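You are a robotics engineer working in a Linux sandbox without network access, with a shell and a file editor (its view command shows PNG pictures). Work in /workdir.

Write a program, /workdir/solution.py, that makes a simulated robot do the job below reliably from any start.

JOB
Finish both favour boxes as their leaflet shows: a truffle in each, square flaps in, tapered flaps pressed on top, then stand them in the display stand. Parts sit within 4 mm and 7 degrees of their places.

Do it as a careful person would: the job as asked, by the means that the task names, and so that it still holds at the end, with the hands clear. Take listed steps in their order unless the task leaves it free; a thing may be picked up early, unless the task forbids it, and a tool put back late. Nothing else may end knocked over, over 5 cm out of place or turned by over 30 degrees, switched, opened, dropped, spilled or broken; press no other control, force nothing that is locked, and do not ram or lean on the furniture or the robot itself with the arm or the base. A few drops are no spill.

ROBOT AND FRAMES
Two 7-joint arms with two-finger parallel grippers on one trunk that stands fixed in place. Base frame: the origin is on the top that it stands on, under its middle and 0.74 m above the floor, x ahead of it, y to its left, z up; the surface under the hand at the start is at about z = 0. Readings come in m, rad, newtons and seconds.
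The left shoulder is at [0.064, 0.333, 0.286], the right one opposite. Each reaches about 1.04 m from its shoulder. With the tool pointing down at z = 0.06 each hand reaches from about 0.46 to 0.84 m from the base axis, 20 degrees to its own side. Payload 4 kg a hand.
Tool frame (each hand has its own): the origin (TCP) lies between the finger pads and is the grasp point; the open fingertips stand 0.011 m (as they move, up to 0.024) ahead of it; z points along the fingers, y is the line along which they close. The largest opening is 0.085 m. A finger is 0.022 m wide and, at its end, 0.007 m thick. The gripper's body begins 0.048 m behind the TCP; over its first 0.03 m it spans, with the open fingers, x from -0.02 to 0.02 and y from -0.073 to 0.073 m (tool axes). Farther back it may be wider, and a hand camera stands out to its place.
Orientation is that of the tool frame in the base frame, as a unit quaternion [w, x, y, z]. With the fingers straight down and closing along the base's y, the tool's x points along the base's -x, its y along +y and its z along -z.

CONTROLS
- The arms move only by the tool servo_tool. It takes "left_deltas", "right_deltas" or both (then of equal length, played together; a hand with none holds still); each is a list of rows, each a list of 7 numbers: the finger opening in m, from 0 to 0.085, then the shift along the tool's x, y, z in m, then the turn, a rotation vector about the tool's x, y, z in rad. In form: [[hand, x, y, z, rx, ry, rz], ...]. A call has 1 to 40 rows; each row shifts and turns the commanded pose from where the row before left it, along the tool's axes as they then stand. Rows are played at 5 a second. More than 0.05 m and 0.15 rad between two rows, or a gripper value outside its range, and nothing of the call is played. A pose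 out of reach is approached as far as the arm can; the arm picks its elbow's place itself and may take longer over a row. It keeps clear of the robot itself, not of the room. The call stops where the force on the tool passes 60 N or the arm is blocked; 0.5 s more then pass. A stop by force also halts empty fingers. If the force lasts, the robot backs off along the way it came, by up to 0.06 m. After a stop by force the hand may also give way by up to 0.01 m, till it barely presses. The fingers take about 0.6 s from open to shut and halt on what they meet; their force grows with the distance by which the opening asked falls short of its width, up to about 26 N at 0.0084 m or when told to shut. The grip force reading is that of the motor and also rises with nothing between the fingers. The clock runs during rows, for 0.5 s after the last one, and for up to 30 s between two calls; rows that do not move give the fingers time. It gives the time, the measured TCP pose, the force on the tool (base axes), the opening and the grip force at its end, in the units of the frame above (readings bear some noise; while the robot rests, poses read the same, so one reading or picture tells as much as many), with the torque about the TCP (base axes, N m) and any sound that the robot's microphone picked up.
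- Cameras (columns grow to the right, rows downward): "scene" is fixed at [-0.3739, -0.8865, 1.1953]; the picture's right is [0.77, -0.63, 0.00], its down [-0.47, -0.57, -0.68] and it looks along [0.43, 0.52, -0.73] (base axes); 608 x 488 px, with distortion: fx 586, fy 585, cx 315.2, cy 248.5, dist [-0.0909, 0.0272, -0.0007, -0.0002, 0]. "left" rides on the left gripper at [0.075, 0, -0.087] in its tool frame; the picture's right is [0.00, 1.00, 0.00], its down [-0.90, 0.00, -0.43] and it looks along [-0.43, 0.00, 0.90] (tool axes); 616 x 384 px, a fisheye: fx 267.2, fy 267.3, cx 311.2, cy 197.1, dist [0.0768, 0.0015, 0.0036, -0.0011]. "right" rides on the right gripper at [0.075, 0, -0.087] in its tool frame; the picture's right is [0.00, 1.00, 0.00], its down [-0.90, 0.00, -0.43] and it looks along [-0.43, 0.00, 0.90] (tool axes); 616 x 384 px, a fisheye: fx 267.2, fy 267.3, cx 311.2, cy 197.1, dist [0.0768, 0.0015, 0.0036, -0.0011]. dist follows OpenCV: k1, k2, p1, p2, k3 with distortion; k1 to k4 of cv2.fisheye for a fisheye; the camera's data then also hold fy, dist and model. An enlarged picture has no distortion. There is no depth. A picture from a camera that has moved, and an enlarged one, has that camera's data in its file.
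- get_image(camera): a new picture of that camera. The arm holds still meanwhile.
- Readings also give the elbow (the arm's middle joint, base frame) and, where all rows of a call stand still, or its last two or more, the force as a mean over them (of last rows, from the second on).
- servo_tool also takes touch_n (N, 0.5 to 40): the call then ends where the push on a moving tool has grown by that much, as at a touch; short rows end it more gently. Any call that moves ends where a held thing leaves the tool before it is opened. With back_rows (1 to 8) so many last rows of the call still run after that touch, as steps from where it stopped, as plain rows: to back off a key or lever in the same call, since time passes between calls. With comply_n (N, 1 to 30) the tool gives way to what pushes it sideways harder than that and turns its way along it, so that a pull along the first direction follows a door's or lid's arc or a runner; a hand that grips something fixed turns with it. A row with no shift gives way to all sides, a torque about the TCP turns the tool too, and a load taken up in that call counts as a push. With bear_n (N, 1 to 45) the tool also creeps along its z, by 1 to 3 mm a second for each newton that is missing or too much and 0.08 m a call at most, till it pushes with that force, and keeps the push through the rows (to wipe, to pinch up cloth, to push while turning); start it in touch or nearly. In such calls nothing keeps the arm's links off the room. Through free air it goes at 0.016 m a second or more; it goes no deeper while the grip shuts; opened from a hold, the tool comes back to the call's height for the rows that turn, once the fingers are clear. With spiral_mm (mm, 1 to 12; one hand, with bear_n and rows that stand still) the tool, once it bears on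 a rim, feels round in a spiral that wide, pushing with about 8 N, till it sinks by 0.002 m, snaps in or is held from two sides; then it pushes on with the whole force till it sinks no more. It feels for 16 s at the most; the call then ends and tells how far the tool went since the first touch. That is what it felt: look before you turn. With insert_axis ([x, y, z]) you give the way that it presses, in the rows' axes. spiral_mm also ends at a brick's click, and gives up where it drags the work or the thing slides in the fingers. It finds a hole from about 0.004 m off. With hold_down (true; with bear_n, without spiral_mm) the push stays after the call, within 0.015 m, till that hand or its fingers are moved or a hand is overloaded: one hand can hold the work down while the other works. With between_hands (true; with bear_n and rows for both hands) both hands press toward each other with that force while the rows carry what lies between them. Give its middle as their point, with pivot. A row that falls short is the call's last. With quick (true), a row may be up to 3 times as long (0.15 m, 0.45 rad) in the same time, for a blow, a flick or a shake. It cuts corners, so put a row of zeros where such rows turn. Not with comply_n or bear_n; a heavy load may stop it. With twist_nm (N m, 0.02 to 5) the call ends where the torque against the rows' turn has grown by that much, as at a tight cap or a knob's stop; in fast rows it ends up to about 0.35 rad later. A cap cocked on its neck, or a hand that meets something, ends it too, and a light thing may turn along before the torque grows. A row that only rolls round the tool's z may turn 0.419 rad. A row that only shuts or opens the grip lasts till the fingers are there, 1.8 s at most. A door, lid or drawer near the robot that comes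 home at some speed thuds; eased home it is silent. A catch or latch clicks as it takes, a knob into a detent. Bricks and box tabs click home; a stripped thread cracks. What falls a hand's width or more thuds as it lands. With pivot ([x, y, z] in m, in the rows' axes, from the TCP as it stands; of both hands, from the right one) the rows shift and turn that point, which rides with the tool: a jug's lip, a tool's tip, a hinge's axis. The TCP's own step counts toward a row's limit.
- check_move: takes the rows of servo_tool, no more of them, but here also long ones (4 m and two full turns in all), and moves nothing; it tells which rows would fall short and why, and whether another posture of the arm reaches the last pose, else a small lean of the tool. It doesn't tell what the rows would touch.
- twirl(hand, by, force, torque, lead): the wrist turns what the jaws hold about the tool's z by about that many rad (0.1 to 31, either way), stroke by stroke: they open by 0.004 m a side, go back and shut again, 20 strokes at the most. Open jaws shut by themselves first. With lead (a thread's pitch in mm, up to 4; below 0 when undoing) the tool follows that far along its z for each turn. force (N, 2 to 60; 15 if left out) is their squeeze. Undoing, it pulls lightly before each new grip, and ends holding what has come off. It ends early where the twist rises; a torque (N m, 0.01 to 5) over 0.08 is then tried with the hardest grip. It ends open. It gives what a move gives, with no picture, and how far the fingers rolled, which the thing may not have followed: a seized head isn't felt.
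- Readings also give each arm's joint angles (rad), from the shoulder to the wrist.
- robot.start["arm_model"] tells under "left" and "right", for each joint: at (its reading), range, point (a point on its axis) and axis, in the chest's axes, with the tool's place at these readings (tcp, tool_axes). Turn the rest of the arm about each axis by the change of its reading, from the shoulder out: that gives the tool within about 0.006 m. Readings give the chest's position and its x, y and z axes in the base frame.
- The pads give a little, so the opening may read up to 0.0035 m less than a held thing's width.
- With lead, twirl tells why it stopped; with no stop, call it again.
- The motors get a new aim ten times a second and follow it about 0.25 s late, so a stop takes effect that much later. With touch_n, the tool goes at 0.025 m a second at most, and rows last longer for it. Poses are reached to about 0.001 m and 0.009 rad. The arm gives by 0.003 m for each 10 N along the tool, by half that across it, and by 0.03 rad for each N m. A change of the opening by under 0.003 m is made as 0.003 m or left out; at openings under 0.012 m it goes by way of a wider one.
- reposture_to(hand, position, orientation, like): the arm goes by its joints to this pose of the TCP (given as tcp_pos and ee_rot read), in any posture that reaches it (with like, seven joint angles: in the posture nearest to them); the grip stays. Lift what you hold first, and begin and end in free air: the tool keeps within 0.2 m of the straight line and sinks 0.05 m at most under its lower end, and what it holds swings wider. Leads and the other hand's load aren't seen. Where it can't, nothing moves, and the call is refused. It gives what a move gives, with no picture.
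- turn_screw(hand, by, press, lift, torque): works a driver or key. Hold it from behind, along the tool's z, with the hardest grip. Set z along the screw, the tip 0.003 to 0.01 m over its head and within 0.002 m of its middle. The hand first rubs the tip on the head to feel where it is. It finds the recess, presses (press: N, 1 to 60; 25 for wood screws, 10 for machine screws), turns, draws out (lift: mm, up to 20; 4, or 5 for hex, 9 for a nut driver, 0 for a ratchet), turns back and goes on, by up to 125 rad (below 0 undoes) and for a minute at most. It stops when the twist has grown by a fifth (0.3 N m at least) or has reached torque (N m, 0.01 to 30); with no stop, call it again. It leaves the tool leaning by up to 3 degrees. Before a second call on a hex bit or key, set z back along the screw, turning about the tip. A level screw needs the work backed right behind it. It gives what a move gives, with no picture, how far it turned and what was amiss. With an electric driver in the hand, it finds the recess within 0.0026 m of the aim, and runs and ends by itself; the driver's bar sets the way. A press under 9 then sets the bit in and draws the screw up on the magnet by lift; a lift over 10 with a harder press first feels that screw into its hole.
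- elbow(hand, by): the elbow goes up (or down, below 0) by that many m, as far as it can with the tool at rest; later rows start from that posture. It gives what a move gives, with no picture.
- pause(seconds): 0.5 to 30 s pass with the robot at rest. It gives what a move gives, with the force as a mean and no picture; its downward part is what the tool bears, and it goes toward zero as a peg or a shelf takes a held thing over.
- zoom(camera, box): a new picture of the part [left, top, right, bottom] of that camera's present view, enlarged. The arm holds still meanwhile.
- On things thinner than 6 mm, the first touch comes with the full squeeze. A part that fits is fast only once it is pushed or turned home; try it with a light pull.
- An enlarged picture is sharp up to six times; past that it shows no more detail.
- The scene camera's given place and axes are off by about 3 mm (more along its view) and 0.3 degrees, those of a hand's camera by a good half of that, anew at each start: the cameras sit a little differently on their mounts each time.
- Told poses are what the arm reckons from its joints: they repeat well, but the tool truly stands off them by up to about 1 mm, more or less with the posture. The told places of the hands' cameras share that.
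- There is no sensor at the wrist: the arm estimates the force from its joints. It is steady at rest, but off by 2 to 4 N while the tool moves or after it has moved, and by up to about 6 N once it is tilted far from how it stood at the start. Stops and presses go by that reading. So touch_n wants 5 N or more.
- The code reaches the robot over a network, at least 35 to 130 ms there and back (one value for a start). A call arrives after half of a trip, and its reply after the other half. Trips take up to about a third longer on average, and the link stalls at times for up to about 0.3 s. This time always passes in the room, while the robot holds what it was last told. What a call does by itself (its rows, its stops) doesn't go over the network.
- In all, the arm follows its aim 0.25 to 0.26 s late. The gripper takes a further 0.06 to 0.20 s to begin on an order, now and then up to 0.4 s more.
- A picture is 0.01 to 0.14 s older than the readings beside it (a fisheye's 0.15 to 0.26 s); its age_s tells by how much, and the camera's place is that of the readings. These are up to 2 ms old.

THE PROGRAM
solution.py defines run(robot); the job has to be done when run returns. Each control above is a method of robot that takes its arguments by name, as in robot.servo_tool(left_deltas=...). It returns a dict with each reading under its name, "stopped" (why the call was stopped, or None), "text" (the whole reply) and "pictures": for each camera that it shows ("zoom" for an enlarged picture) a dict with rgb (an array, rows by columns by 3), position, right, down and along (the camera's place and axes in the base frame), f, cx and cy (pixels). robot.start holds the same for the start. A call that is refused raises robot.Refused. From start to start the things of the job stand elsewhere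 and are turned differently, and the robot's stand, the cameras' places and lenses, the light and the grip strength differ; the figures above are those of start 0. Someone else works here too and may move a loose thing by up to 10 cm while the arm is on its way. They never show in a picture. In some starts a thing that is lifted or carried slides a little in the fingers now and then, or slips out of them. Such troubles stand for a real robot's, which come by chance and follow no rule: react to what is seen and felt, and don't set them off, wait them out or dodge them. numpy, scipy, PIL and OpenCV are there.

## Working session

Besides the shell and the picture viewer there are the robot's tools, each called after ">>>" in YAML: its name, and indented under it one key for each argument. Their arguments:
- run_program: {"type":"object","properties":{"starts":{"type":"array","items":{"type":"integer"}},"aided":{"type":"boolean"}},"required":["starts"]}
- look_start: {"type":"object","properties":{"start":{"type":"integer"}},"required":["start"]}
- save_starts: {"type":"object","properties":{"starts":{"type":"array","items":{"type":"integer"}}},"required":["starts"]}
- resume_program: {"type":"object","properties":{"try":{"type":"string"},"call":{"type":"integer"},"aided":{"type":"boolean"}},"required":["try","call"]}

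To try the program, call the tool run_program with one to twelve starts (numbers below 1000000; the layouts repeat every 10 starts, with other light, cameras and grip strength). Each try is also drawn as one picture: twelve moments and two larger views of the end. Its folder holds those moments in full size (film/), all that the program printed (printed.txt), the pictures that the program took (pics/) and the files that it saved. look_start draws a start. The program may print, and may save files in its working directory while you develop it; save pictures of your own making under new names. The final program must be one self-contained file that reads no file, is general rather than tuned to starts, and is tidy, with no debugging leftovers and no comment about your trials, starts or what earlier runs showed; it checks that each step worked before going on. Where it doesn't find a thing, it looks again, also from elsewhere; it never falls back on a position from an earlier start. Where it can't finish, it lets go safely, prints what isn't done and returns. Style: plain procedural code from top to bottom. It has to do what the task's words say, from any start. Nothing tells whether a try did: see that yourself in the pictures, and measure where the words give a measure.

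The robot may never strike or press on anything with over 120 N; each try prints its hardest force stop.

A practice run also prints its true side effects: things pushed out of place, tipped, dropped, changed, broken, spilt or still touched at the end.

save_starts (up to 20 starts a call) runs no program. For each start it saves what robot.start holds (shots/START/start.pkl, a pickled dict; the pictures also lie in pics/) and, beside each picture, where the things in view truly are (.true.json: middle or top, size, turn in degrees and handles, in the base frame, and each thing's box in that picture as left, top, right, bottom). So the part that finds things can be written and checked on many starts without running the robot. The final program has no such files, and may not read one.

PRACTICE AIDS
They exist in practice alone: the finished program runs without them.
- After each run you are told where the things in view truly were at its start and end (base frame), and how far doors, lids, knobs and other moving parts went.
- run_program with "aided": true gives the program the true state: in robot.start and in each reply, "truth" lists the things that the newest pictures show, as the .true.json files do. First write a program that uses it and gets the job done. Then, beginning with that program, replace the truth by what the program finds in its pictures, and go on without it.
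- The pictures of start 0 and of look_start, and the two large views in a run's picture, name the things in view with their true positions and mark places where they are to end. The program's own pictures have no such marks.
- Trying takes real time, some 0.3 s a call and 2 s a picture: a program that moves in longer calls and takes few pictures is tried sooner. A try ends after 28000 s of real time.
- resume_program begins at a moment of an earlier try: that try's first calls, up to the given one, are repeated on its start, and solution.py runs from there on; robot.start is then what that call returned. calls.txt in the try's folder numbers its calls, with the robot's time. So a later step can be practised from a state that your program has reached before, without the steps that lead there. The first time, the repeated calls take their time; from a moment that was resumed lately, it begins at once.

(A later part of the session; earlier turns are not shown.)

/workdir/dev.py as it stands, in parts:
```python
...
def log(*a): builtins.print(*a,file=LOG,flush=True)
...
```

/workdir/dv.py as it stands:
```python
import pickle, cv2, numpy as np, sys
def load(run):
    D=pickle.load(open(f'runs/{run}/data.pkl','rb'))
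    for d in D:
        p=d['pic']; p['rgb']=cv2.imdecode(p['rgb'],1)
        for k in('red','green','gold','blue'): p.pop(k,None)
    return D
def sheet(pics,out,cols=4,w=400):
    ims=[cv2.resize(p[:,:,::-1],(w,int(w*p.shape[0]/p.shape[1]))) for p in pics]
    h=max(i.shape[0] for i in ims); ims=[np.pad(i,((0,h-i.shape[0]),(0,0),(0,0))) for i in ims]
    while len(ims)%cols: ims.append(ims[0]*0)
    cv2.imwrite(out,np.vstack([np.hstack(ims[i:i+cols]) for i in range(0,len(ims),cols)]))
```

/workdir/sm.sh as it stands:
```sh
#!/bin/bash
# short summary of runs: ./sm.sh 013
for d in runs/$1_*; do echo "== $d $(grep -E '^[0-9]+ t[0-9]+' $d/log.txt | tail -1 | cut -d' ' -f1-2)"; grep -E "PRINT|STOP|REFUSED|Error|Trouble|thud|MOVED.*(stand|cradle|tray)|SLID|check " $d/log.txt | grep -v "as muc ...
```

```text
truly, at the start (base frame, m): display stand middle [0.206, -0.187, 0.011], turned -90.0 degrees; favour box middle [0.107, 0.173, 0.07], turned -87.0 degrees; wrapped truffle middle [0.094, -0.166, 0.015], turned -50.0 degrees; favour box middle [0.114, 0.043, 0.07], turned -87.0 degrees; wrapped truffle middle [0.094, -0.225, 0.015], turned -10.0 degrees; favour box leaflet middle [0.426, 0.004, 0.133], turned -84.0 degrees; second favour box back square flap middle [0.133, 0.027, 0.143], turned to 6.0 degrees (shut 90.0, open 6.0); second favour box back tapered flap middle [0.135, 0.064, 0.143], turned to -15.0 degrees (shut 90.0, open -15.0); second favour box front tapered flap middle [0.097, 0.022, 0.144], turned to -16.0 degrees (shut 90.0, open -16.0); second favour box front square flap middle [0.098, 0.058, 0.144], turned to 5.0 degrees (shut 90.0, open 5.0); folded cream t-shirt middle [0.312, -0.655, 0.031], turned -89.0 degrees; folded cream t-shirt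 middle [0.315, -0.651, 0.01], turned -91.0 degrees; first favour box back square flap middle [0.126, 0.157, 0.143], turned to 6.0 degrees (shut 90.0, open 6.0); first favour box back tapered flap middle [0.127, 0.194, 0.143], turned to -15.0 degrees (shut 90.0, open -15.0); first favour box front tapered flap middle [0.09, 0.152, 0.144], turned to -16.0 degrees (shut 90.0, open -16.0); first favour box front square flap middle [0.091, 0.188, 0.144], turned to 5.0 degrees (shut 90.0, open 5.0)
truly, at the end (base frame, m): display stand middle [0.206, -0.187, 0.011], turned -90.0 degrees; favour box middle [0.107, 0.173, 0.07], turned -87.0 degrees; favour box middle [0.114, 0.043, 0.07], turned -87.0 degrees; wrapped truffle middle [0.139, -0.147, 0.021], turned 91.0 degrees; truffle tray middle [0.094, -0.196, 0.006], turned -90.0 degrees; second favour box front tapered flap middle [0.097, 0.022, 0.144], turned to -16.0 degrees (shut 90.0, open -16.0); second favour box back square flap middle [0.133, 0.027, 0.143], turned to 6.0 degrees (shut 90.0, open 6.0); second favour box front square flap middle [0.098, 0.058, 0.144], turned to 5.0 degrees (shut 90.0, open 5.0); second favour box back tapered flap middle [0.135, 0.064, 0.143], turned to -15.0 degrees (shut 90.0, open -15.0); box cradle middle [0.109, 0.108, 0.029], turned -87.0 degrees; first favour box front tapered flap middle [0.092, 0.152, 0.144], turned to -16.0 degrees (shut 90.0, open -16.0); first favour box back square flap middle [0.128, 0.157, 0.143], turned to 6.0 degrees (shut 90.0, open 6.0); folded cream t-shirt middle [0.312, -0.655, 0.031], turned -89.0 degrees; first favour box front square flap middle [0.093, 0.188, 0.144], turned to 5.0 degrees (shut 90.0, open 5.0); favour box leaflet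 middle [0.426, 0.004, 0.133], turned -84.0 degrees; first favour box back tapered flap middle [0.129, 0.194, 0.143], turned to -15.4 degrees (shut 90.0, open -15.0)
truly, parts that move: second favour box back square flap turns from 90 (shut) to 6 (open) degrees: 6 at the start, 6 to 6 on the way, 6 at the end; second favour box back tapered flap turns from 90 (shut) to -15 (open) degrees: -15 at the start, -15 to -15 on the way, -15 at the end; second favour box front tapered flap turns from 90 (shut) to -16 (open) degrees: -16 at the start, -16 to -16 on the way, -16 at the end; second favour box front square flap turns from 90 (shut) to 5 (open) degrees: 5 at the start, 5 to 5 on the way, 5 at the end; first favour box back square flap turns from 90 (shut) to 6 (open) degrees: 6 at the start, 6 to 6 on the way, 6 at the end; first favour box back tapered flap turns from 90 (shut) to -15 (open) degrees: -15 at the start, -15.4 to -15 on the way, -15.4 at the end; first favour box front tapered flap turns from 90 (shut) to -16 (open) degrees: -16 at the start, -16 to -16 on the way, -16 at the end; first favour box front square flap turns from 90 (shut) to 5 (open) degrees: 5 at the start, 5 to 5 on the way, 5 at the end
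Trying again: the left hand stopped short (stopped in row 9 (left hand): the held thing left the tool; the commanded pose is now the measured one).
Trying again: the truffle is no longer in its place.
Trying again: the truffle is no longer in its place.
Trying again: the fingers missed the truffle.
Trying again: the truffle is no longer in its place.
ruffle(bot, boxes)
                                   ~~~~~~~~~~~~~^^^^^^^^^^^^
  File "solution.py", line 1028, in g
    r=f(*a,**k)
  File "solution.py", line 712, in pinch_truffle
    raise Trouble("the truffle is no longer in its place")
<run_path>.Trouble: the truffle is no longer in its place

start 38: the program ran to its end; ended at 346 s after 211 calls; force stops 0; side effects: none; picture: runs/014_start38/film.png
truly, at the start (base frame, m): display stand middle [0.231, -0.163, 0.011], turned -95.0 degrees; favour box middle [0.11, 0.176, 0.07], turned -90.0 degrees; wrapped truffle middle [0.098, -0.157, 0.015], turned 17.0 degrees; favour box middle [0.11, 0.046, 0.07], turned -90.0 degrees; wrapped truffle middle [0.096, -0.225, 0.015], turned 0.0 degrees; favour box leaflet middle [0.431, -0.036, 0.133], turned -89.0 degrees; second favour box back square flap middle [0.128, 0.03, 0.143], turned to 6.0 degrees (shut 90.0, open 6.0); second favour box back tapered flap middle [0.132, 0.066, 0.143], turned to -15.0 degrees (shut 90.0, open -15.0); folded cream t-shirt middle [0.312, -0.655, 0.031], turned -89.0 degrees; folded cream t-shirt middle [0.315, -0.651, 0.01], turned -91.0 degrees; second favour box front tapered flap middle [0.092, 0.026, 0.144], turned to -16.0 degrees (shut 90.0, open -16.0); second favour box front square flap middle [0.095, 0.063, 0.144], turned to 5.0 degrees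 (shut 90.0, open 5.0); first favour box back square flap middle [0.128, 0.16, 0.143], turned to 6.0 degrees (shut 90.0, open 6.0); first favour box back tapered flap middle [0.131, 0.196, 0.143], turned to -15.0 degrees (shut 90.0, open -15.0); first favour box front tapered flap middle [0.092, 0.156, 0.144], turned to -16.0 degrees (shut 90.0, open -16.0); first favour box front square flap middle [0.095, 0.193, 0.144], turned to 5.0 degrees (shut 90.0, open 5.0)
truly, at the end (base frame, m): display stand middle [0.231, -0.163, 0.011], turned -95.0 degrees; favour box middle [0.237, -0.098, 0.073], turned 84.0 degrees; favour box middle [0.226, -0.229, 0.073], turned 84.0 degrees; folded cream t-shirt middle [0.312, -0.655, 0.031], turned -89.0 degrees; folded cream t-shirt middle [0.315, -0.651, 0.01], turned -91.0 degrees
truly, parts that move: second favour box back square flap turns from 90 (shut) to 6 (open) degrees: 6 at the start, 6 to 91 on the way, 89.7 at the end; second favour box back tapered flap turns from 90 (shut) to -15 (open) degrees: -15 at the start, -15 to 90 on the way, 89.7 at the end; second favour box front tapered flap turns from 90 (shut) to -16 (open) degrees: -16 at the start, -16 to 90.5 on the way, 89.7 at the end; second favour box front square flap turns from 90 (shut) to 5 (open) degrees: 5 at the start, 5 to 91 on the way, 89.7 at the end; first favour box back square flap turns from 90 (shut) to 6 (open) degrees: 6 at the start, 6 to 91 on the way, 89.7 at the end; first favour box back tapered flap turns from 90 (shut) to -15 (open) degrees: -15 at the start, -15 to 89.8 on the way, 89.7 at the end; first favour box front tapered flap turns from 90 (shut) to -16 (open) degrees: -16 at the start, -16 to 90.5 on the way, 89.6 at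 the end; first favour box front square flap turns from 90 (shut) to 5 (open) degrees: 5 at the start, 5 to 91 on the way, 89.7 at the end
Trying again: the truffle is no longer in its place.
Both boxes are filled, closed and standing in the stand.

start 39: the program ran to its end; ended at 341 s after 197 calls; force stops 0; side effects: none; picture: runs/014_start39/film.png
truly, at the start (base frame, m): display stand middle [0.246, -0.179, 0.011], turned -92.0 degrees; favour box middle [0.129, 0.186, 0.07], turned -90.0 degrees; wrapped truffle middle [0.117, -0.178, 0.015], turned -169.0 degrees; favour box middle [0.129, 0.056, 0.07], turned -90.0 degrees; wrapped truffle middle [0.09, -0.229, 0.015], turned -13.0 degrees; favour box leaflet middle [0.436, -0.039, 0.133], turned -93.0 degrees; second favour box back square flap middle [0.147, 0.039, 0.143], turned to 6.0 degrees (shut 90.0, open 6.0); second favour box back tapered flap middle [0.151, 0.076, 0.143], turned to -15.0 degrees (shut 90.0, open -15.0); second favour box front tapered flap middle [0.111, 0.036, 0.144], turned to -16.0 degrees (shut 90.0, open -16.0); folded cream t-shirt middle [0.312, -0.655, 0.031], turned -89.0 degrees; second favour box front square flap middle [0.114, 0.072, 0.144], turned to 5.0 degrees (shut 90.0, open 5.0); folded cream t-shirt middle [0.315, -0.651, 0.01], turned -91.0 degrees; first favour box back square flap middle [0.147, 0.169, 0.143], turned to 6.0 degrees (shut 90.0, open 6.0); first favour box back tapered flap middle [0.151, 0.206, 0.143], turned to -15.0 degrees (shut 90.0, open -15.0); first favour box front tapered flap middle [0.111, 0.166, 0.144], turned to -16.0 degrees (shut 90.0, open -16.0); first favour box front square flap middle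 [0.115, 0.202, 0.144], turned to 5.0 degrees (shut 90.0, open 5.0)
truly, at the end (base frame, m): display stand middle [0.246, -0.179, 0.011], turned -92.0 degrees; favour box middle [0.249, -0.114, 0.073], turned 87.0 degrees; favour box middle [0.243, -0.244, 0.073], turned 88.0 degrees; folded cream t-shirt middle [0.312, -0.655, 0.031], turned -89.0 degrees; folded cream t-shirt middle [0.315, -0.651, 0.01], turned -91.0 degrees
truly, parts that move: second favour box back square flap turns from 90 (shut) to 6 (open) degrees: 6 at the start, 6 to 90.1 on the way, 89.6 at the end; second favour box back tapered flap turns from 90 (shut) to -15 (open) degrees: -15 at the start, -15 to 90 on the way, 89.7 at the end; second favour box front tapered flap turns from 90 (shut) to -16 (open) degrees: -16 at the start, -16.7 to 90.3 on the way, 89.7 at the end; second favour box front square flap turns from 90 (shut) to 5 (open) degrees: 5 at the start, 5 to 91 on the way, 90.7 at the end; first favour box back square flap turns from 90 (shut) to 6 (open) degrees: 6 at the start, 6 to 90.1 on the way, 89.6 at the end; first favour box back tapered flap turns from 90 (shut) to -15 (open) degrees: -15 at the start, -15 to 90 on the way, 89.7 at the end; first favour box front tapered flap turns from 90 (shut) to -16 (open) degrees: -16 at the start, -16 to 90.4 on the way, 89.7 at the end; first favour box front square flap turns from 90 (shut) to 5 (open) degrees: 5 at the start, 5 to 91 on the way, 90.7 at the end
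Both boxes are filled, closed and standing in the stand.

start 23: the program ran to its end; ended at 325 s after 197 calls; force stops 0; side effects: none; picture: runs/014_start23/film.png
truly, at the start (base frame, m): display stand middle [0.219, -0.187, 0.011], turned -99.0 degrees; favour box middle [0.111, 0.175, 0.07], turned -90.0 degrees; wrapped truffle middle [0.069, -0.168, 0.015], turned -47.0 degrees; favour box middle [0.111, 0.045, 0.07], turned -90.0 degrees; wrapped truffle middle [0.078, -0.251, 0.015], turned 5.0 degrees; favour box leaflet middle [0.422, 0.009, 0.133], turned -91.0 degrees; folded cream t-shirt middle [0.312, -0.655, 0.031], turned -89.0 degrees; folded cream t-shirt middle [0.315, -0.651, 0.01], turned -91.0 degrees; second favour box back square flap middle [0.129, 0.029, 0.143], turned to 6.0 degrees (shut 90.0, open 6.0); second favour box back tapered flap middle [0.133, 0.065, 0.143], turned to -15.0 degrees (shut 90.0, open -15.0); second favour box front tapered flap middle [0.093, 0.025, 0.144], turned to -16.0 degrees (shut 90.0, open -16.0); second favour box front square flap middle [0.096, 0.062, 0.144], turned to 5.0 degrees (shut 90.0, open 5.0); first favour box back square flap middle [0.129, 0.159, 0.143], turned to 6.0 degrees (shut 90.0, open 6.0); first favour box back tapered flap middle [0.133, 0.195, 0.143], turned to -15.0 degrees (shut 90.0, open -15.0); first favour box front tapered flap middle [0.093, 0.155, 0.144], turned to -16.0 degrees (shut 90.0, open -16.0); first favour box front square flap middle [0.096, 0.192, 0.144], turned to 5.0 degrees (shut 90.0, open 5.0)
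truly, at the end (base frame, m): display stand middle [0.219, -0.187, 0.011], turned -99.0 degrees; favour box middle [0.229, -0.122, 0.073], turned 82.0 degrees; favour box middle [0.21, -0.252, 0.073], turned 81.0 degrees; folded cream t-shirt middle [0.312, -0.655, 0.031], turned -89.0 degrees; folded cream t-shirt middle [0.315, -0.651, 0.01], turned -91.0 degrees
truly, parts that move: second favour box back square flap turns from 90 (shut) to 6 (open) degrees: 6 at the start, 6 to 90.2 on the way, 89.6 at the end; second favour box back tapered flap turns from 90 (shut) to -15 (open) degrees: -15 at the start, -15 to 90.1 on the way, 89.7 at the end; second favour box front tapered flap turns from 90 (shut) to -16 (open) degrees: -16 at the start, -16 to 90.4 on the way, 89.7 at the end; second favour box front square flap turns from 90 (shut) to 5 (open) degrees: 5 at the start, 5 to 91 on the way, 90.7 at the end; first favour box back square flap turns from 90 (shut) to 6 (open) degrees: 6 at the start, 6 to 90.1 on the way, 89.6 at the end; first favour box back tapered flap turns from 90 (shut) to -15 (open) degrees: -15 at the start, -15 to 90 on the way, 89.7 at the end; first favour box front tapered flap turns from 90 (shut) to -16 (open) degrees: -16 at the start, -16 to 90.4 on the way, 89.7 at the end; first favour box front square flap turns from 90 (shut) to 5 (open) degrees: 5 at the start, 5 to 91 on the way, 90.7 at the end
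Both boxes are filled, closed and standing in the stand.

start 25: the program ran to its end; ended at 317 s after 197 calls; force stops 0; side effects: none; picture: runs/014_start25/film.png
truly, at the start (base frame, m): display stand middle [0.226, -0.173, 0.011], turned -92.0 degrees; favour box middle [0.111, 0.175, 0.07], turned -90.0 degrees; wrapped truffle middle [0.104, -0.164, 0.015], turned -60.0 degrees; favour box middle [0.111, 0.045, 0.07], turned -90.0 degrees; wrapped truffle middle [0.094, -0.222, 0.015], turned -20.0 degrees; favour box leaflet middle [0.442, 0.015, 0.133], turned -95.0 degrees; second favour box back square flap middle [0.129, 0.029, 0.143], turned to 6.0 degrees (shut 90.0, open 6.0); second favour box back tapered flap middle [0.133, 0.065, 0.143], turned to -15.0 degrees (shut 90.0, open -15.0); second favour box front tapered flap middle [0.093, 0.025, 0.144], turned to -16.0 degrees (shut 90.0, open -16.0); first favour box back square flap middle [0.129, 0.159, 0.143], turned to 6.0 degrees (shut 90.0, open 6.0); first favour box back tapered flap middle [0.133, 0.195, 0.143], turned to -15.0 degrees (shut 90.0, open -15.0); first favour box front tapered flap middle [0.093, 0.155, 0.144], turned to -16.0 degrees (shut 90.0, open -16.0); folded cream t-shirt middle [0.312, -0.655, 0.031], turned -89.0 degrees; box cradle middle [0.11, 0.11, 0.029], turned -90.0 degrees; folded cream t-shirt middle [0.315, -0.651, 0.01], turned -91.0 degrees; truffle tray middle [0.099, -0.193, 0.006], turned -100.0 degrees
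truly, at the end (base frame, m): display stand middle [0.226, -0.173, 0.011], turned -92.0 degrees; favour box middle [0.229, -0.109, 0.073], turned 88.0 degrees; favour box middle [0.223, -0.238, 0.073], turned 88.0 degrees; folded cream t-shirt middle [0.312, -0.655, 0.031], turned -89.0 degrees; folded cream t-shirt middle [0.315, -0.651, 0.01], turned -91.0 degrees
truly, parts that move: second favour box back square flap turns from 90 (shut) to 6 (open) degrees: 6 at the start, 6 to 91 on the way, 90.7 at the end; second favour box back tapered flap turns from 90 (shut) to -15 (open) degrees: -15 at the start, -15.8 to 90.4 on the way, 89.7 at the end; second favour box front tapered flap turns from 90 (shut) to -16 (open) degrees: -16 at the start, -16 to 90.4 on the way, 89.7 at the end; first favour box back square flap turns from 90 (shut) to 6 (open) degrees: 6 at the start, 6 to 90.1 on the way, 89.6 at the end; first favour box back tapered flap turns from 90 (shut) to -15 (open) degrees: -15 at the start, -15 to 90 on the way, 89.7 at the end; first favour box front tapered flap turns from 90 (shut) to -16 (open) degrees: -16 at the start, -16 to 90.4 on the way, 89.7 at the end; second favour box front square flap turns from 90 (shut) to 5 (open) degrees: 5 at the start, 5 to 90.1 on the way, 89.6 at the end; first favour box front square flap turns from 90 (shut) to 5 (open) degrees: 5 at the start, 5 to 91 on the way, 90.7 at the end
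Both boxes are filled, closed and standing in the stand.
```

```bash
cd /workdir; ./sm.sh 014 200; cat > lg.sh <<'E'
#!/bin/bash
sed 's/  */ /g; s/head pan, tilt: \[[^]]*\]//' runs/$1*/log.txt | cut -c1-${2:-200}
E
./lg.sh 014_start37 | awk '/^4[0-9] /{f=1} f' | head -60
```

```text
== runs/014_start23 197 t325
== runs/014_start25 197 t317
 held SLID 39 right [-0.6 -0.6 3.5] [ 1.2 1.3 -0.1] match 0.88 err base [0.6 2. 1. ] mouth [1. 2.1 0.5] roll -0.9 [90.7, 89.6, 89.6, 89.6]
== runs/014_start30 211 t356
== runs/014_start31 226 t363
47 check left hand would fall short: row 2 (row 2: joint 4 at its end (1 is at the shoulder); short
== runs/014_start32 198 t334
33 check left hand would fall short: row 2 (row 2: joint 4 at its end (1 is at the shoulder); short
== runs/014_start33 212 t358
29 t54 l [ 67.9 -167.4 131.2] F [ 0.1 -1. -1.2] w20.0 g0 [ 1.2 0.7 -0.6 1.6 0.4 1. -0.8] stopped in row 7 (left hand): the held thing left the tool; the commanded pose is now the measured one STOP sto
PRINT Trying again: the left hand stopped short (stopped in row 7 (left hand): the held thing left the tool; the commanded pose is now the measured one).
 held SLID 36 left [-48.9 2.3 132.8] [-0.2 0.4 0.4] match 0.93 err base [ -2.2 2.7 -11. ] mouth [ -1.8 2. -11. ] roll -0.3 [90.7, 89.6, 89.6, 89.6]
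 held SLID 38 left [-48.7 2.6 132.7] [-0.2 0.4 0.5] match 0.93 err base [ -1.9 2.5 -10.7] mouth [ -1.8 1.9 -10.7] roll -0.2 [90.7, 89.6, 89.6, 89.6]
== runs/014_start34 197 t323
 held SLID 29 right [-1.7 -0.3 2.3] [ 0.4 1.1 -0.3] match 0.91 err base [-0.5 0.8 0.8] mouth [0.7 2. 0.8] roll 0.7 [90.7, 89.6, 89.6, 89.6]
 held SLID 30 right [-1.5 0.5 2.1] [ 0.3 1. -0.3] match 0.92 err base [-0.4 -1.1 0. ] mouth [ 0.3 -1.2 0.6] roll -0.1 [90.7, 89.6, 89.6, 89.6]
164 t260 l [467.9 159.2 398.3] F [-1.1 0.5 0.2] w30.1 g0 [ 0.4 0.2 -0.2 1.4 0.2 1.4 1.1] stops so far: 1, the hardest at 60 N stopped (left hand): the force on the tool passed its limit at 60 N (the r
 held SLID 41 left [-37.9 1.8 126.5] [-0.2 -1.9 0.2] match 0.96 err base [-0.9 -2.1 -2.5] mouth [-1.2 -2. -2.5] roll 0.5 [90.7, 89.6, 89.6, 89.6]
 held SLID 43 left [-37.7 1.7 126.5] [-0.1 -2. 0.2] match 0.96 err base [-0.9 -1.9 -2.3] mouth [-1.1 -1.1 -2.3] roll 0.7 [90.7, 89.6, 89.6, 89.6]
== runs/014_start35 197 t320
== runs/014_start36 199 t318
47 check left hand would fall short: row 4 (row 4: the arm would meet the robot's body; short by 0.
48 check left hand would fall short: row 5 (row 5: the arm would meet the robot's body; short by 0.
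== runs/014_start37 124 t189
57 t94 l [123.1 -76.5 204.7] F [ 0.5 -1. -0.4] w18.9 g0 [ 0.8 0.5 -0.8 1.8 0.3 1. -1.4] heard: thud stopped in row 9 (left hand): the held thing left the tool; the commanded pose is now the measured o
PRINT Trying again: the left hand stopped short (stopped in row 9 (left hand): the held thing left the tool; the commanded pose is now the measured one).
PRINT Trying again: the truffle is no longer in its place.
PRINT Trying again: the truffle is no longer in its place.
PRINT Trying again: the fingers missed the truffle.
PRINT Trying again: the truffle is no longer in its place.
 raise Trouble("the truffle is no longer in its place")
<run_path>.Trouble: the truffle is no longer in its place
== runs/014_start38 211 t346
21 check left hand would fall short: row 5 (row 5: the arm would meet the robot's body; short by 0.
PRINT Trying again: the truffle is no longer in its place.
== runs/014_start39 197 t340
42 t72 l [190.9 45. 204.4] F [-0.3 0.2 0.9] w36.4 g0 [ 0.1 0.8 -1.7 2. 0.8 1.3 0.8]
 box 11 open 0.99 584 [115.8 44.3 129.7] [ 5.6 5.4 -16.4 -14.3] err base [ 0.3 1.6 -1.3] mouth [ 1.6 1.6 -1.3] roll -0.9 [5.0, 6.0, -16.0, -15.0]
45 t76 l [ 129.8 -129.6 220.4] F [0.5 0.7 0. ] w36.4 g0 [ 0.8 0.7 -1.1 1.5 0.6 1.3 -0.4]
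 truffles 12 [[94.0, -224.0, 15.0]] true [[0.107, 0.174, 0.072], [0.094, -0.225, 0.015]]
48 t81 l [ 119.7 -208.7 128.1] F [-0.1 -0.5 -0.4] w36.4 g0 [ 1. 0.8 -0.6 1.5 0.2 0.9 -2. ]
49 t83 l [ 110.9 -214.5 90.1] F [-0.3 -0.5 -0.2] w36.4 g0 [ 1. 0.8 -0.5 1.5 0.2 0.8 -2. ]
 truffles 13 [[95.0, -223.0, 15.0]] true [[0.107, 0.174, 0.072], [0.094, -0.225, 0.015]]
51 t86 l [ 102.7 -218.8 54.7] F [-0.4 -0.1 0. ] w36.4 g0 [ 1.1 0.9 -0.5 1.6 0.2 0.7 -2. ]
 truffles 14 [[95.0, -223.0, 15.0]] true [[0.107, 0.174, 0.072], [0.094, -0.225, 0.015]]
53 t88 l [ 98.5 -221.6 31.6] F [ 0. -0.9 -0.9] w36.4 g0 [ 1.1 0.9 -0.5 1.6 0.2 0.6 -2. ]
54 t89 l [ 98.5 -221.6 31.7] F [-0.1 -1. -0.8] w24.1 g18 [ 1.1 0.9 -0.5 1.6 0.2 0.6 -2. ]
 pinch depth 7.0
55 t91 l [ 121. -208.7 128.4] F [-0.2 -0.4 -2. ] w24.1 g17 [ 1. 0.7 -0.5 1.5 0.1 0.9 -2. ]
57 t94 l [123.1 -76.5 204.7] F [ 0.5 -1. -0.4] w18.9 g0 [ 0.8 0.5 -0.8 1.8 0.3 1. -1.4] heard: thud stopped in row 9 (left hand): the held thing left the tool; the commanded pose is now the measured o
PRINT Trying again: the left hand stopped short (stopped in row 9 (left hand): the held thing left the tool; the commanded pose is now the measured one).
59 t100 l [190.6 44.8 205.2] F [-1.6 -0.6 0.8] w35.7 g0 [ 0.1 0.8 -1.7 2. 0.8 1.3 0.9]
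 box 15 open 0.99 577 [115.6 44.3 129.6] [ 5.5 5.3 -16.4 -14.3] err base [ 0.1 1.6 -1.4] mouth [ 1.2 1.6 -1.5] roll -0.9 [5.0, 6.0, -16.0, -15.0]
62 t104 l [ 130.1 -130. 219. ] F [-0.2 0.9 0.8] w35.7 g0 [ 0.8 0.7 -1. 1.5 0.6 1.3 -0.4]
 truffles 16 [[139.0, -145.0, 11.0]] true [[0.107, 0.174, 0.072], [0.139, -0.147, 0.021]]
65 t108 l [ 116.4 -144.7 125.4] F [ 0.1 -0.6 0.8] w35.7 g0 [ 1. 0.9 -1.1 1.7 1.1 1.4 0.7]
66 t111 l [ 127.6 -145. 86.3] F [-0.9 0. 2.3] w35.7 g0 [ 1. 1. -1.1 1.7 1.2 1.3 0.7]
 truffles 17 [[146.0, -145.0, 11.0]] true [[0.107, 0.174, 0.072], [0.139, -0.147, 0.021]]
68 t114 l [ 136.3 -144.4 51.4] F [ 0.2 -0.3 1.5] w35.7 g0 [ 1. 1. -1.1 1.7 1.2 1.3 0.6]
 truffles 18 [[147.0, -145.0, 11.0]] true [[0.107, 0.174, 0.072], [0.139, -0.147, 0.021]]
70 t115 l [ 116.8 -145. 125.6] F [-0.2 -0.7 0.3] w35.7 g0 [ 1. 0.9 -1.1 1.7 1.1 1.4 0.7]
PRINT Trying again: the truffle is no longer in its place.
72 t118 l [190.5 44.3 205.3] F [-1.7 -1.1 -0.6] w35.7 g0 [ 0.1 0.7 -1.6 2. 0.8 1.3 0.9]
 box 19 open 0.99 590 [115.8 44.4 129.8] [ 5.5 5.2 -16.4 -14.3] err base [ 0.3 1.7 -1.2] mouth [ 0.9 1.7 -1.2] roll -0.9 [5.0, 6.0, -16.0, -15.0]
75 t122 l [ 129.8 -130. 219.4] F [0.2 0.4 0.4] w35.7 g0 [ 0.8 0.6 -1. 1.6 0.6 1.3 -0.3]
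 truffles 20 [[139.0, -145.0, 11.0]] true [[0.107, 0.174, 0.072], [0.139, -0.147, 0.021]]
78 t126 l [ 115.3 -144.7 129.5] F [-0.6 -2.3 0.7] w35.7 g0 [ 1. 0.9 -1.1 1.7 1.1 1.3 0.7]
79 t129 l [ 125.8 -144.4 91.4] F [-1.1 -0.2 2.1] w35.7 g0 [ 1. 1. -1.1 1.7 1.1 1.3 0.7]
 truffles 21 [[145.0, -145.0, 11.0]] true [[0.107, 0.174, 0.072], [0.139, -0.147, 0.021]]
81 t131 l [ 134.9 -144.7 56.9] F [-1.4 -1.5 2.4] w35.7 g0 [ 1. 1. -1. 1.7 1.2 1.2 0.7]
 truffles 22 [[147.0, -145.0, 11.0]] true [[0.107, 0.174, 0.072], [0.139, -0.147, 0.021]]
83 t133 l [ 115.6 -145.1 129.7] F [-0.1 -0.8 0.5] w35.7 g0 [ 1. 0.9 -1.1 1.7 1.1 1.4 0.7]
PRINT Trying again: the truffle is no longer in its place.
85 t135 l [191. 44.7 205.1] F [-1. -1. -0.5] w35.7 g0 [ 0.1 0.7 -1.6 2. 0.7 1.2 1. ]
 box 23 open 1.00 580 [115.7 44.2 129.8] [ 5.5 5.3 -16.5 -14.3] err base [ 0.2 1.4 -1.2] mouth [ 1. 1.5 -1.2] roll -0.9 [5.0, 6.0, -16.0, -15.0]
88 t140 l [ 130.1 -129.7 219.9] F [-0.7 -0.1 -1.4] w35.7 g0 [ 0.8 0.6 -0.9 1.6 0.5 1.2 -0.3]
 truffles 24 [[139.0, -145.0, 11.0]] true [[0.107, 0.174, 0.072], [0.139, -0.147, 0.021]]
91 t144 l [ 147.2 -145.2 127.1] F [-0.9 0.3 -0.4] w35.7 g0 [ 0.8 1. -1.2 1.6 0.9 1.2 1. ]
92 t146 l [ 147.4 -145. 86.8] F [ 0.2 -0.8 0.9] w35.7 g0 [ 0.8 1. -1.2 1.7 1. 1.2 0.9]
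 truffles 25 [[143.0, -145.0, 11.0]] true [[0.107, 0.174, 0.072], [0.139, -0.147, 0.021]]
94 t149 l [ 147.4 -145.1 50.9] F [-0.6 -0.2 1. ] w35.7 g0 [ 0.8 1.1 -1.1 1.7 1.1 1.1 0.9]
 truffles 26 [[144.0, -145.0, 11.0]] true [[0.107, 0.174, 0.072], [0.139, -0.147, 0.021]]
96 t150 l [ 152.6 -145.4 43.8] F [-0.9 0.6 1.7] w35.7 g0 [ 0.8 1.1 -1.1 1.7 1.1 1.1 0.9] stopped in row 5 (left hand): the force on the tool changed by as much as was asked; the commanded pose now lie
97 t152 l [ 152.3 -145.3 44.7] F [-0.9 0.9 0.2] w35.7 g0 [ 0.8 1.1 -1.1 1.7 1.1 1.1 0.9]
98 t154 l [ 151.8 -145. 144.8] F [-0.6 -0.1 -0.1] w35.7 g0 [ 0.7 0.9 -1.2 1.6 0.9 1.3 1. ]
PRINT Trying again: the fingers missed the truffle.
100 t156 l [190.8 45. 204.7] F [-0.5 0.3 -0.8] w35.7 g0 [ 0.1 0.6 -1.6 2. 0.7 1.2 1. ]
 box 27 open 1.00 572 [115.6 44.3 130. ] [ 5.7 5.6 -16.3 -14. ] err base [ 0.1 1.6 -1. ] mouth [ 2.1 1.5 -1.1] roll -0.8 [5.0, 6.0, -16.0, -15.0]
103 t160 l [ 129.6 -130.2 219.6] F [-0.6 0. 0.8] w35.7 g0 [ 0.9 0.6 -0.9 1.6 0.5 1.2 -0.3]
 truffles 28 [[139.0, -145.0, 11.0]] true [[0.107, 0.174, 0.072], [0.139, -0.147, 0.021]]
106 t165 l [ 116.6 -144.2 124.9] F [-0.3 0. 1.4] w35.7 g0 [ 1. 0.9 -1. 1.7 1. 1.3 0.8]
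107 t167 l [ 127.1 -144.2 85.9] F [ 0.9 -1.6 1. ] w35.7 g0 [ 1. 0.9 -1. 1.7 1.1 1.2 0.7]
 truffles 29 [[146.0, -145.0, 11.0]] true [[0.107, 0.174, 0.072], [0.139, -0.147, 0.021]]
109 t170 l [ 136.3 -144.6 52.2] F [-0.7 -0.3 1.9] w35.7 g0 [ 1. 1. -1. 1.7 1.2 1.2 0.7]
 truffles 30 [[147.0, -145.0, 11.0]] true [[0.107, 0.174, 0.072], [0.139, -0.147, 0.021]]
111 t171 l [ 116.4 -144.6 125.1] F [ 1. -0.2 -0.2] w35.7 g0 [ 1. 0.9 -1. 1.7 1. 1.3 0.7]
```

```bash
cd /workdir; ./lg.sh 014_start34 420 | awk '/^15[89] /{f=1} f' | head -12; for s in 30 31 32 33 35 36 38 39; do ./lg.sh 014_start$s 120 | grep -B1 -E " l \[ ?3(19|20|21)\.[0-9]* 4(19|20|21)" | sed -n '4,5p;7,8p'; done; ./lg.sh 014_start33 160 | awk '/^26 /{f=1} f' | head -16
```

```text
158 t246 l [ 254.7 -312.5 159.2] F [ 1.6 1.1 -1.3] w1.2 g14 [ 1. 0.8 -0.5 1.3 0.4 0.8 -0.1]
 MOVED favour box [0.255, -0.315, 0.095] 97.0 -> [0.255, -0.315, 0.073] 97.0 0
159 t250 l [ 255. -312.4 137.3] F [-1. 0.7 0.9] w1.2 g14 [ 1. 0.8 -0.5 1.3 0.5 0.7 -0.1] stopped in row 15 (left hand): the force on the tool changed by as much as was asked; the commanded pose now lies on the row's line, as far along as the tool got STOP stopped in row 15 (left hand): the force on the tool changed by as much as was asked; the commanded pose now lies on the row's line, as far along as the tool got
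160 t251 l [ 255. -312.4 137.3] F [-0.5 1.1 0.4] w30.1 g0 [ 1. 0.8 -0.5 1.3 0.5 0.7 -0.1]
161 t253 l [ 254.6 -312.4 200.1] F [ 0.9 1.7 -1.7] w30.1 g0 [ 1. 0.8 -0.5 1.2 0.4 0.9 -0.1]
 fit 36 check_seated 0.96 [ 254.3 -317.6 9.7] -82.4 err base [-0.7 -2.4 -2. ] mouth [-0.2 -2. -2. ] roll 0.2 [90.7, 89.6, 89.7, 89.7]
163 t256 l [ 214. -312.7 380.1] F [ 0. 0.2 -1.2] w30.1 g0 [ 1.1 0.7 -0.5 0.8 0.4 1.4 -0.1]
164 t260 l [467.9 159.2 398.3] F [-1.1 0.5 0.2] w30.1 g0 [ 0.4 0.2 -0.2 1.4 0.2 1.4 1.1] stops so far: 1, the hardest at 60 N stopped (left hand): the force on the tool passed its limit at 60 N (the readings are from after the stop); the commanded pose is now the measured one STOP stopped (left hand): the force on the tool passed its limit at 60 N (the readings are from after the stop); the commanded pose is now the 
165 t265 r [153.8 177.9 201.6] F [ 0.6 -0.2 -0.7] w85.3 g0 [ 1. 0.7 -0.6 1.4 0.4 1.2 -2.5] stops so far: 1, the hardest at 60 N
 box 37 closed 0.86 296 [154.8 178.3 132. ] [] err base [-0.7 1.3 1. ] mouth [1.1 1.2 1. ] roll -0.7 [90.7, 89.6, 89.6, 89.6]
167 t270 r [154.9 178.7 127.4] F [0.2 0.9 0.1] w70.4 g0 [ 1. 0.7 -0.6 1.5 0.4 1. -2.6] stops so far: 1, the hardest at 60 N
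168 t271 r [154.5 178.7 127.8] F [-0.2 1.2 0.1] w53.6 g12 [ 1.1 0.7 -0.6 1.5 0.4 1. -2.6] stops so far: 1, the hardest at 60 N
84 t141 l [199.8 -20. 379.8] F [-0.2 0. 2. ] w36.3 g0 [ 2. -0.1 0.8 1.8 -0. 1.1 0.4]
85 t147 l [320. 419.7 379.6] F [ 0.1 0.6 -0.5] w36.3 g0 [-0.1 -0.1 0.2 1.7 0. 1.5 1.9]
177 t285 l [ 201.2 -247.7 380.6] F [ 0.4 0.1 -0.2] w29.9 g0 [ 0.9 0.5 -0.6 1.1 0.3 1.2 -0. ]
178 t291 l [319.7 420.4 379.8] F [-0.6 0.3 -0.5] w29.9 g0 [-0.2 -0.1 0.2 1.7 0. 1.5 1.9]
99 t157 l [200.4 -20.5 380.5] F [ 0. 0. -1.7] w36.0 g0 [ 1.6 -0.1 0.5 1.8 -0.1 1.2 0.5]
100 t162 l [319.9 420.2 380.3] F [ 0.1 -0.7 -1.7] w36.0 g0 [-0.1 -0.1 0.2 1.7 0. 1.5 1.9]
192 t294 l [ 216.3 -208.9 380.2] F [ 1.6 -0.4 -2.6] w30.0 g0 [ 0.8 0.4 -0.7 1.2 0.3 1.2 0. ]
193 t300 l [319.9 420.4 379.6] F [ 1.7 -0.4 -2.4] w30.0 g0 [-0.2 -0.1 0.1 1.7 0. 1.5 1.9]
71 t117 l [199.8 -19.6 380.5] F [ 0. 0.1 -0.5] w36.3 g0 [ 0.8 -0.1 -0.2 1.7 -0.2 1.2 0.6]
72 t122 l [320.1 420.6 379.5] F [ 0.2 0. -0.1] w36.3 g0 [-0.1 -0.1 0.2 1.7 0. 1.5 1.9]
164 t263 l [ 207.5 -230.4 379.9] F [ 0.9 -0.8 -0.5] w29.9 g0 [ 0.8 0.5 -0.7 1.2 0.3 1.2 0.1]
165 t269 l [319.8 420.3 379.9] F [-0.2 -0.2 0.2] w29.9 g0 [-0.2 -0.1 0.2 1.7 0. 1.5 1.9]
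85 t140 l [199.9 -19.9 380. ] F [ 0.7 -1.4 -1.5] w36.5 g0 [ 1.6 -0.1 0.5 1.8 -0.1 1.2 0.5]
86 t145 l [320.2 420. 379.6] F [ 0.6 -1.7 0.5] w36.5 g0 [-0. -0.1 0.3 1.7 0. 1.5 1.9]
178 t286 l [ 199.8 -248.7 380.3] F [-0.6 0.8 -0.9] w29.9 g0 [ 0.9 0.6 -0.8 1.1 0.3 1.3 0.2]
179 t292 l [320.3 420.1 380.4] F [ 1.5 -0.2 -0.7] w29.9 g0 [-0.1 -0.1 0.2 1.7 0. 1.5 1.9]
70 t110 l [200.1 -20.5 379.9] F [ 0.3 -0.2 -1.6] w36.3 g0 [-0.5 0.3 -1.9 1.7 0.2 1.2 0.2]
71 t116 l [319.7 419.8 379.6] F [ 0.3 -1.5 1.3] w36.3 g0 [-0.1 -0.1 0.2 1.7 0. 1.5 1.9]
163 t251 l [ 199.2 -236.2 380.5] F [-1. -1.5 1.2] w30.0 g0 [ 0.9 0.5 -0.7 1.1 0.3 1.3 0.1]
164 t257 l [320. 420.3 379.9] F [-1.6 -0.6 1.7] w30.0 g0 [-0.1 -0.1 0.2 1.7 0. 1.5 1.9]
72 t111 l [199.9 -20.5 379.9] F [1.3 1.3 1.1] w36.9 g0 [ 0.3 -0.1 -0.7 1.7 -0.2 1.2 0.6]
73 t115 l [319.5 420.2 379.8] F [ 0.9 -1.8 -1.2] w36.9 g0 [-0.2 -0.1 0.1 1.7 0. 1.5 1.9]
165 t248 l [ 199.5 -321.9 379.7] F [0.3 0.6 1.5] w30.0 g0 [ 1.1 0.7 -0.6 0.7 0.4 1.4 0.1]
166 t254 l [319.4 420. 379.8] F [ 0.6 -1.5 -1. ] w30.0 g0 [-0.1 -0.1 0.2 1.7 0. 1.5 1.9]
84 t136 l [200.2 -20.3 379.6] F [ 0.3 -0.5 -0.8] w36.4 g0 [-0.7 0.2 -1.9 1.7 0. 1.1 0.4]
85 t142 l [320.1 420.1 380.3] F [-0.3 -0.7 1.4] w36.4 g0 [-0.2 -0.1 0.2 1.7 0. 1.5 1.9]
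177 t277 l [ 199.4 -224.5 380. ] F [ 1.2 -0.9 -2.1] w30.1 g0 [ 0.8 0.5 -0.8 1.2 0.3 1.3 0.2]
178 t283 l [320. 420. 379.7] F [0.9 0.1 0.1] w30.1 g0 [-0.1 -0.1 0.2 1.7 0. 1.5 1.9]
70 t121 l [199.4 -20.3 379.6] F [-0.4 -0.1 -1. ] w35.9 g0 [ 1.2 -0.1 0.1 1.8 -0.2 1.2 0.6]
71 t126 l [319.8 419.7 379.6] F [ 0.4 -1. -0.5] w35.9 g0 [-0. -0.1 0.3 1.7 0. 1.5 1.9]
163 t269 l [ 205.2 -240.2 380.4] F [-0.6 1.3 -0.1] w30.0 g0 [ 0.9 0.5 -0.7 1.1 0.3 1.3 0.1]
164 t275 l [319.7 420.3 380.2] F [ 1.6 -0.5 0. ] w30.0 g0 [-0.1 -0.1 0.2 1.7 0. 1.5 1.9]
```

```bash
cd /workdir; ls runs/014_start34/film; python3 -c "
from dv import *
D=load('014_start37')
sheet([D[i]['pic']['rgb'] for i in (16,17,18)]+[cv2.imread('runs/014_start34/film/'+f)[:,:,::-1] for f in sorted(__import__('os').listdir('runs/014_start34/film'))[8:11]],'v.png',3,600)
"
```

```text
00_0s.png
01_19s.png
02_40s.png
03_65s.png
04_84s.png
05_105s.png
06_131s.png
07_157s.png
08_187s.png
09_234s.png
10_280s.png
11_323s.png
```

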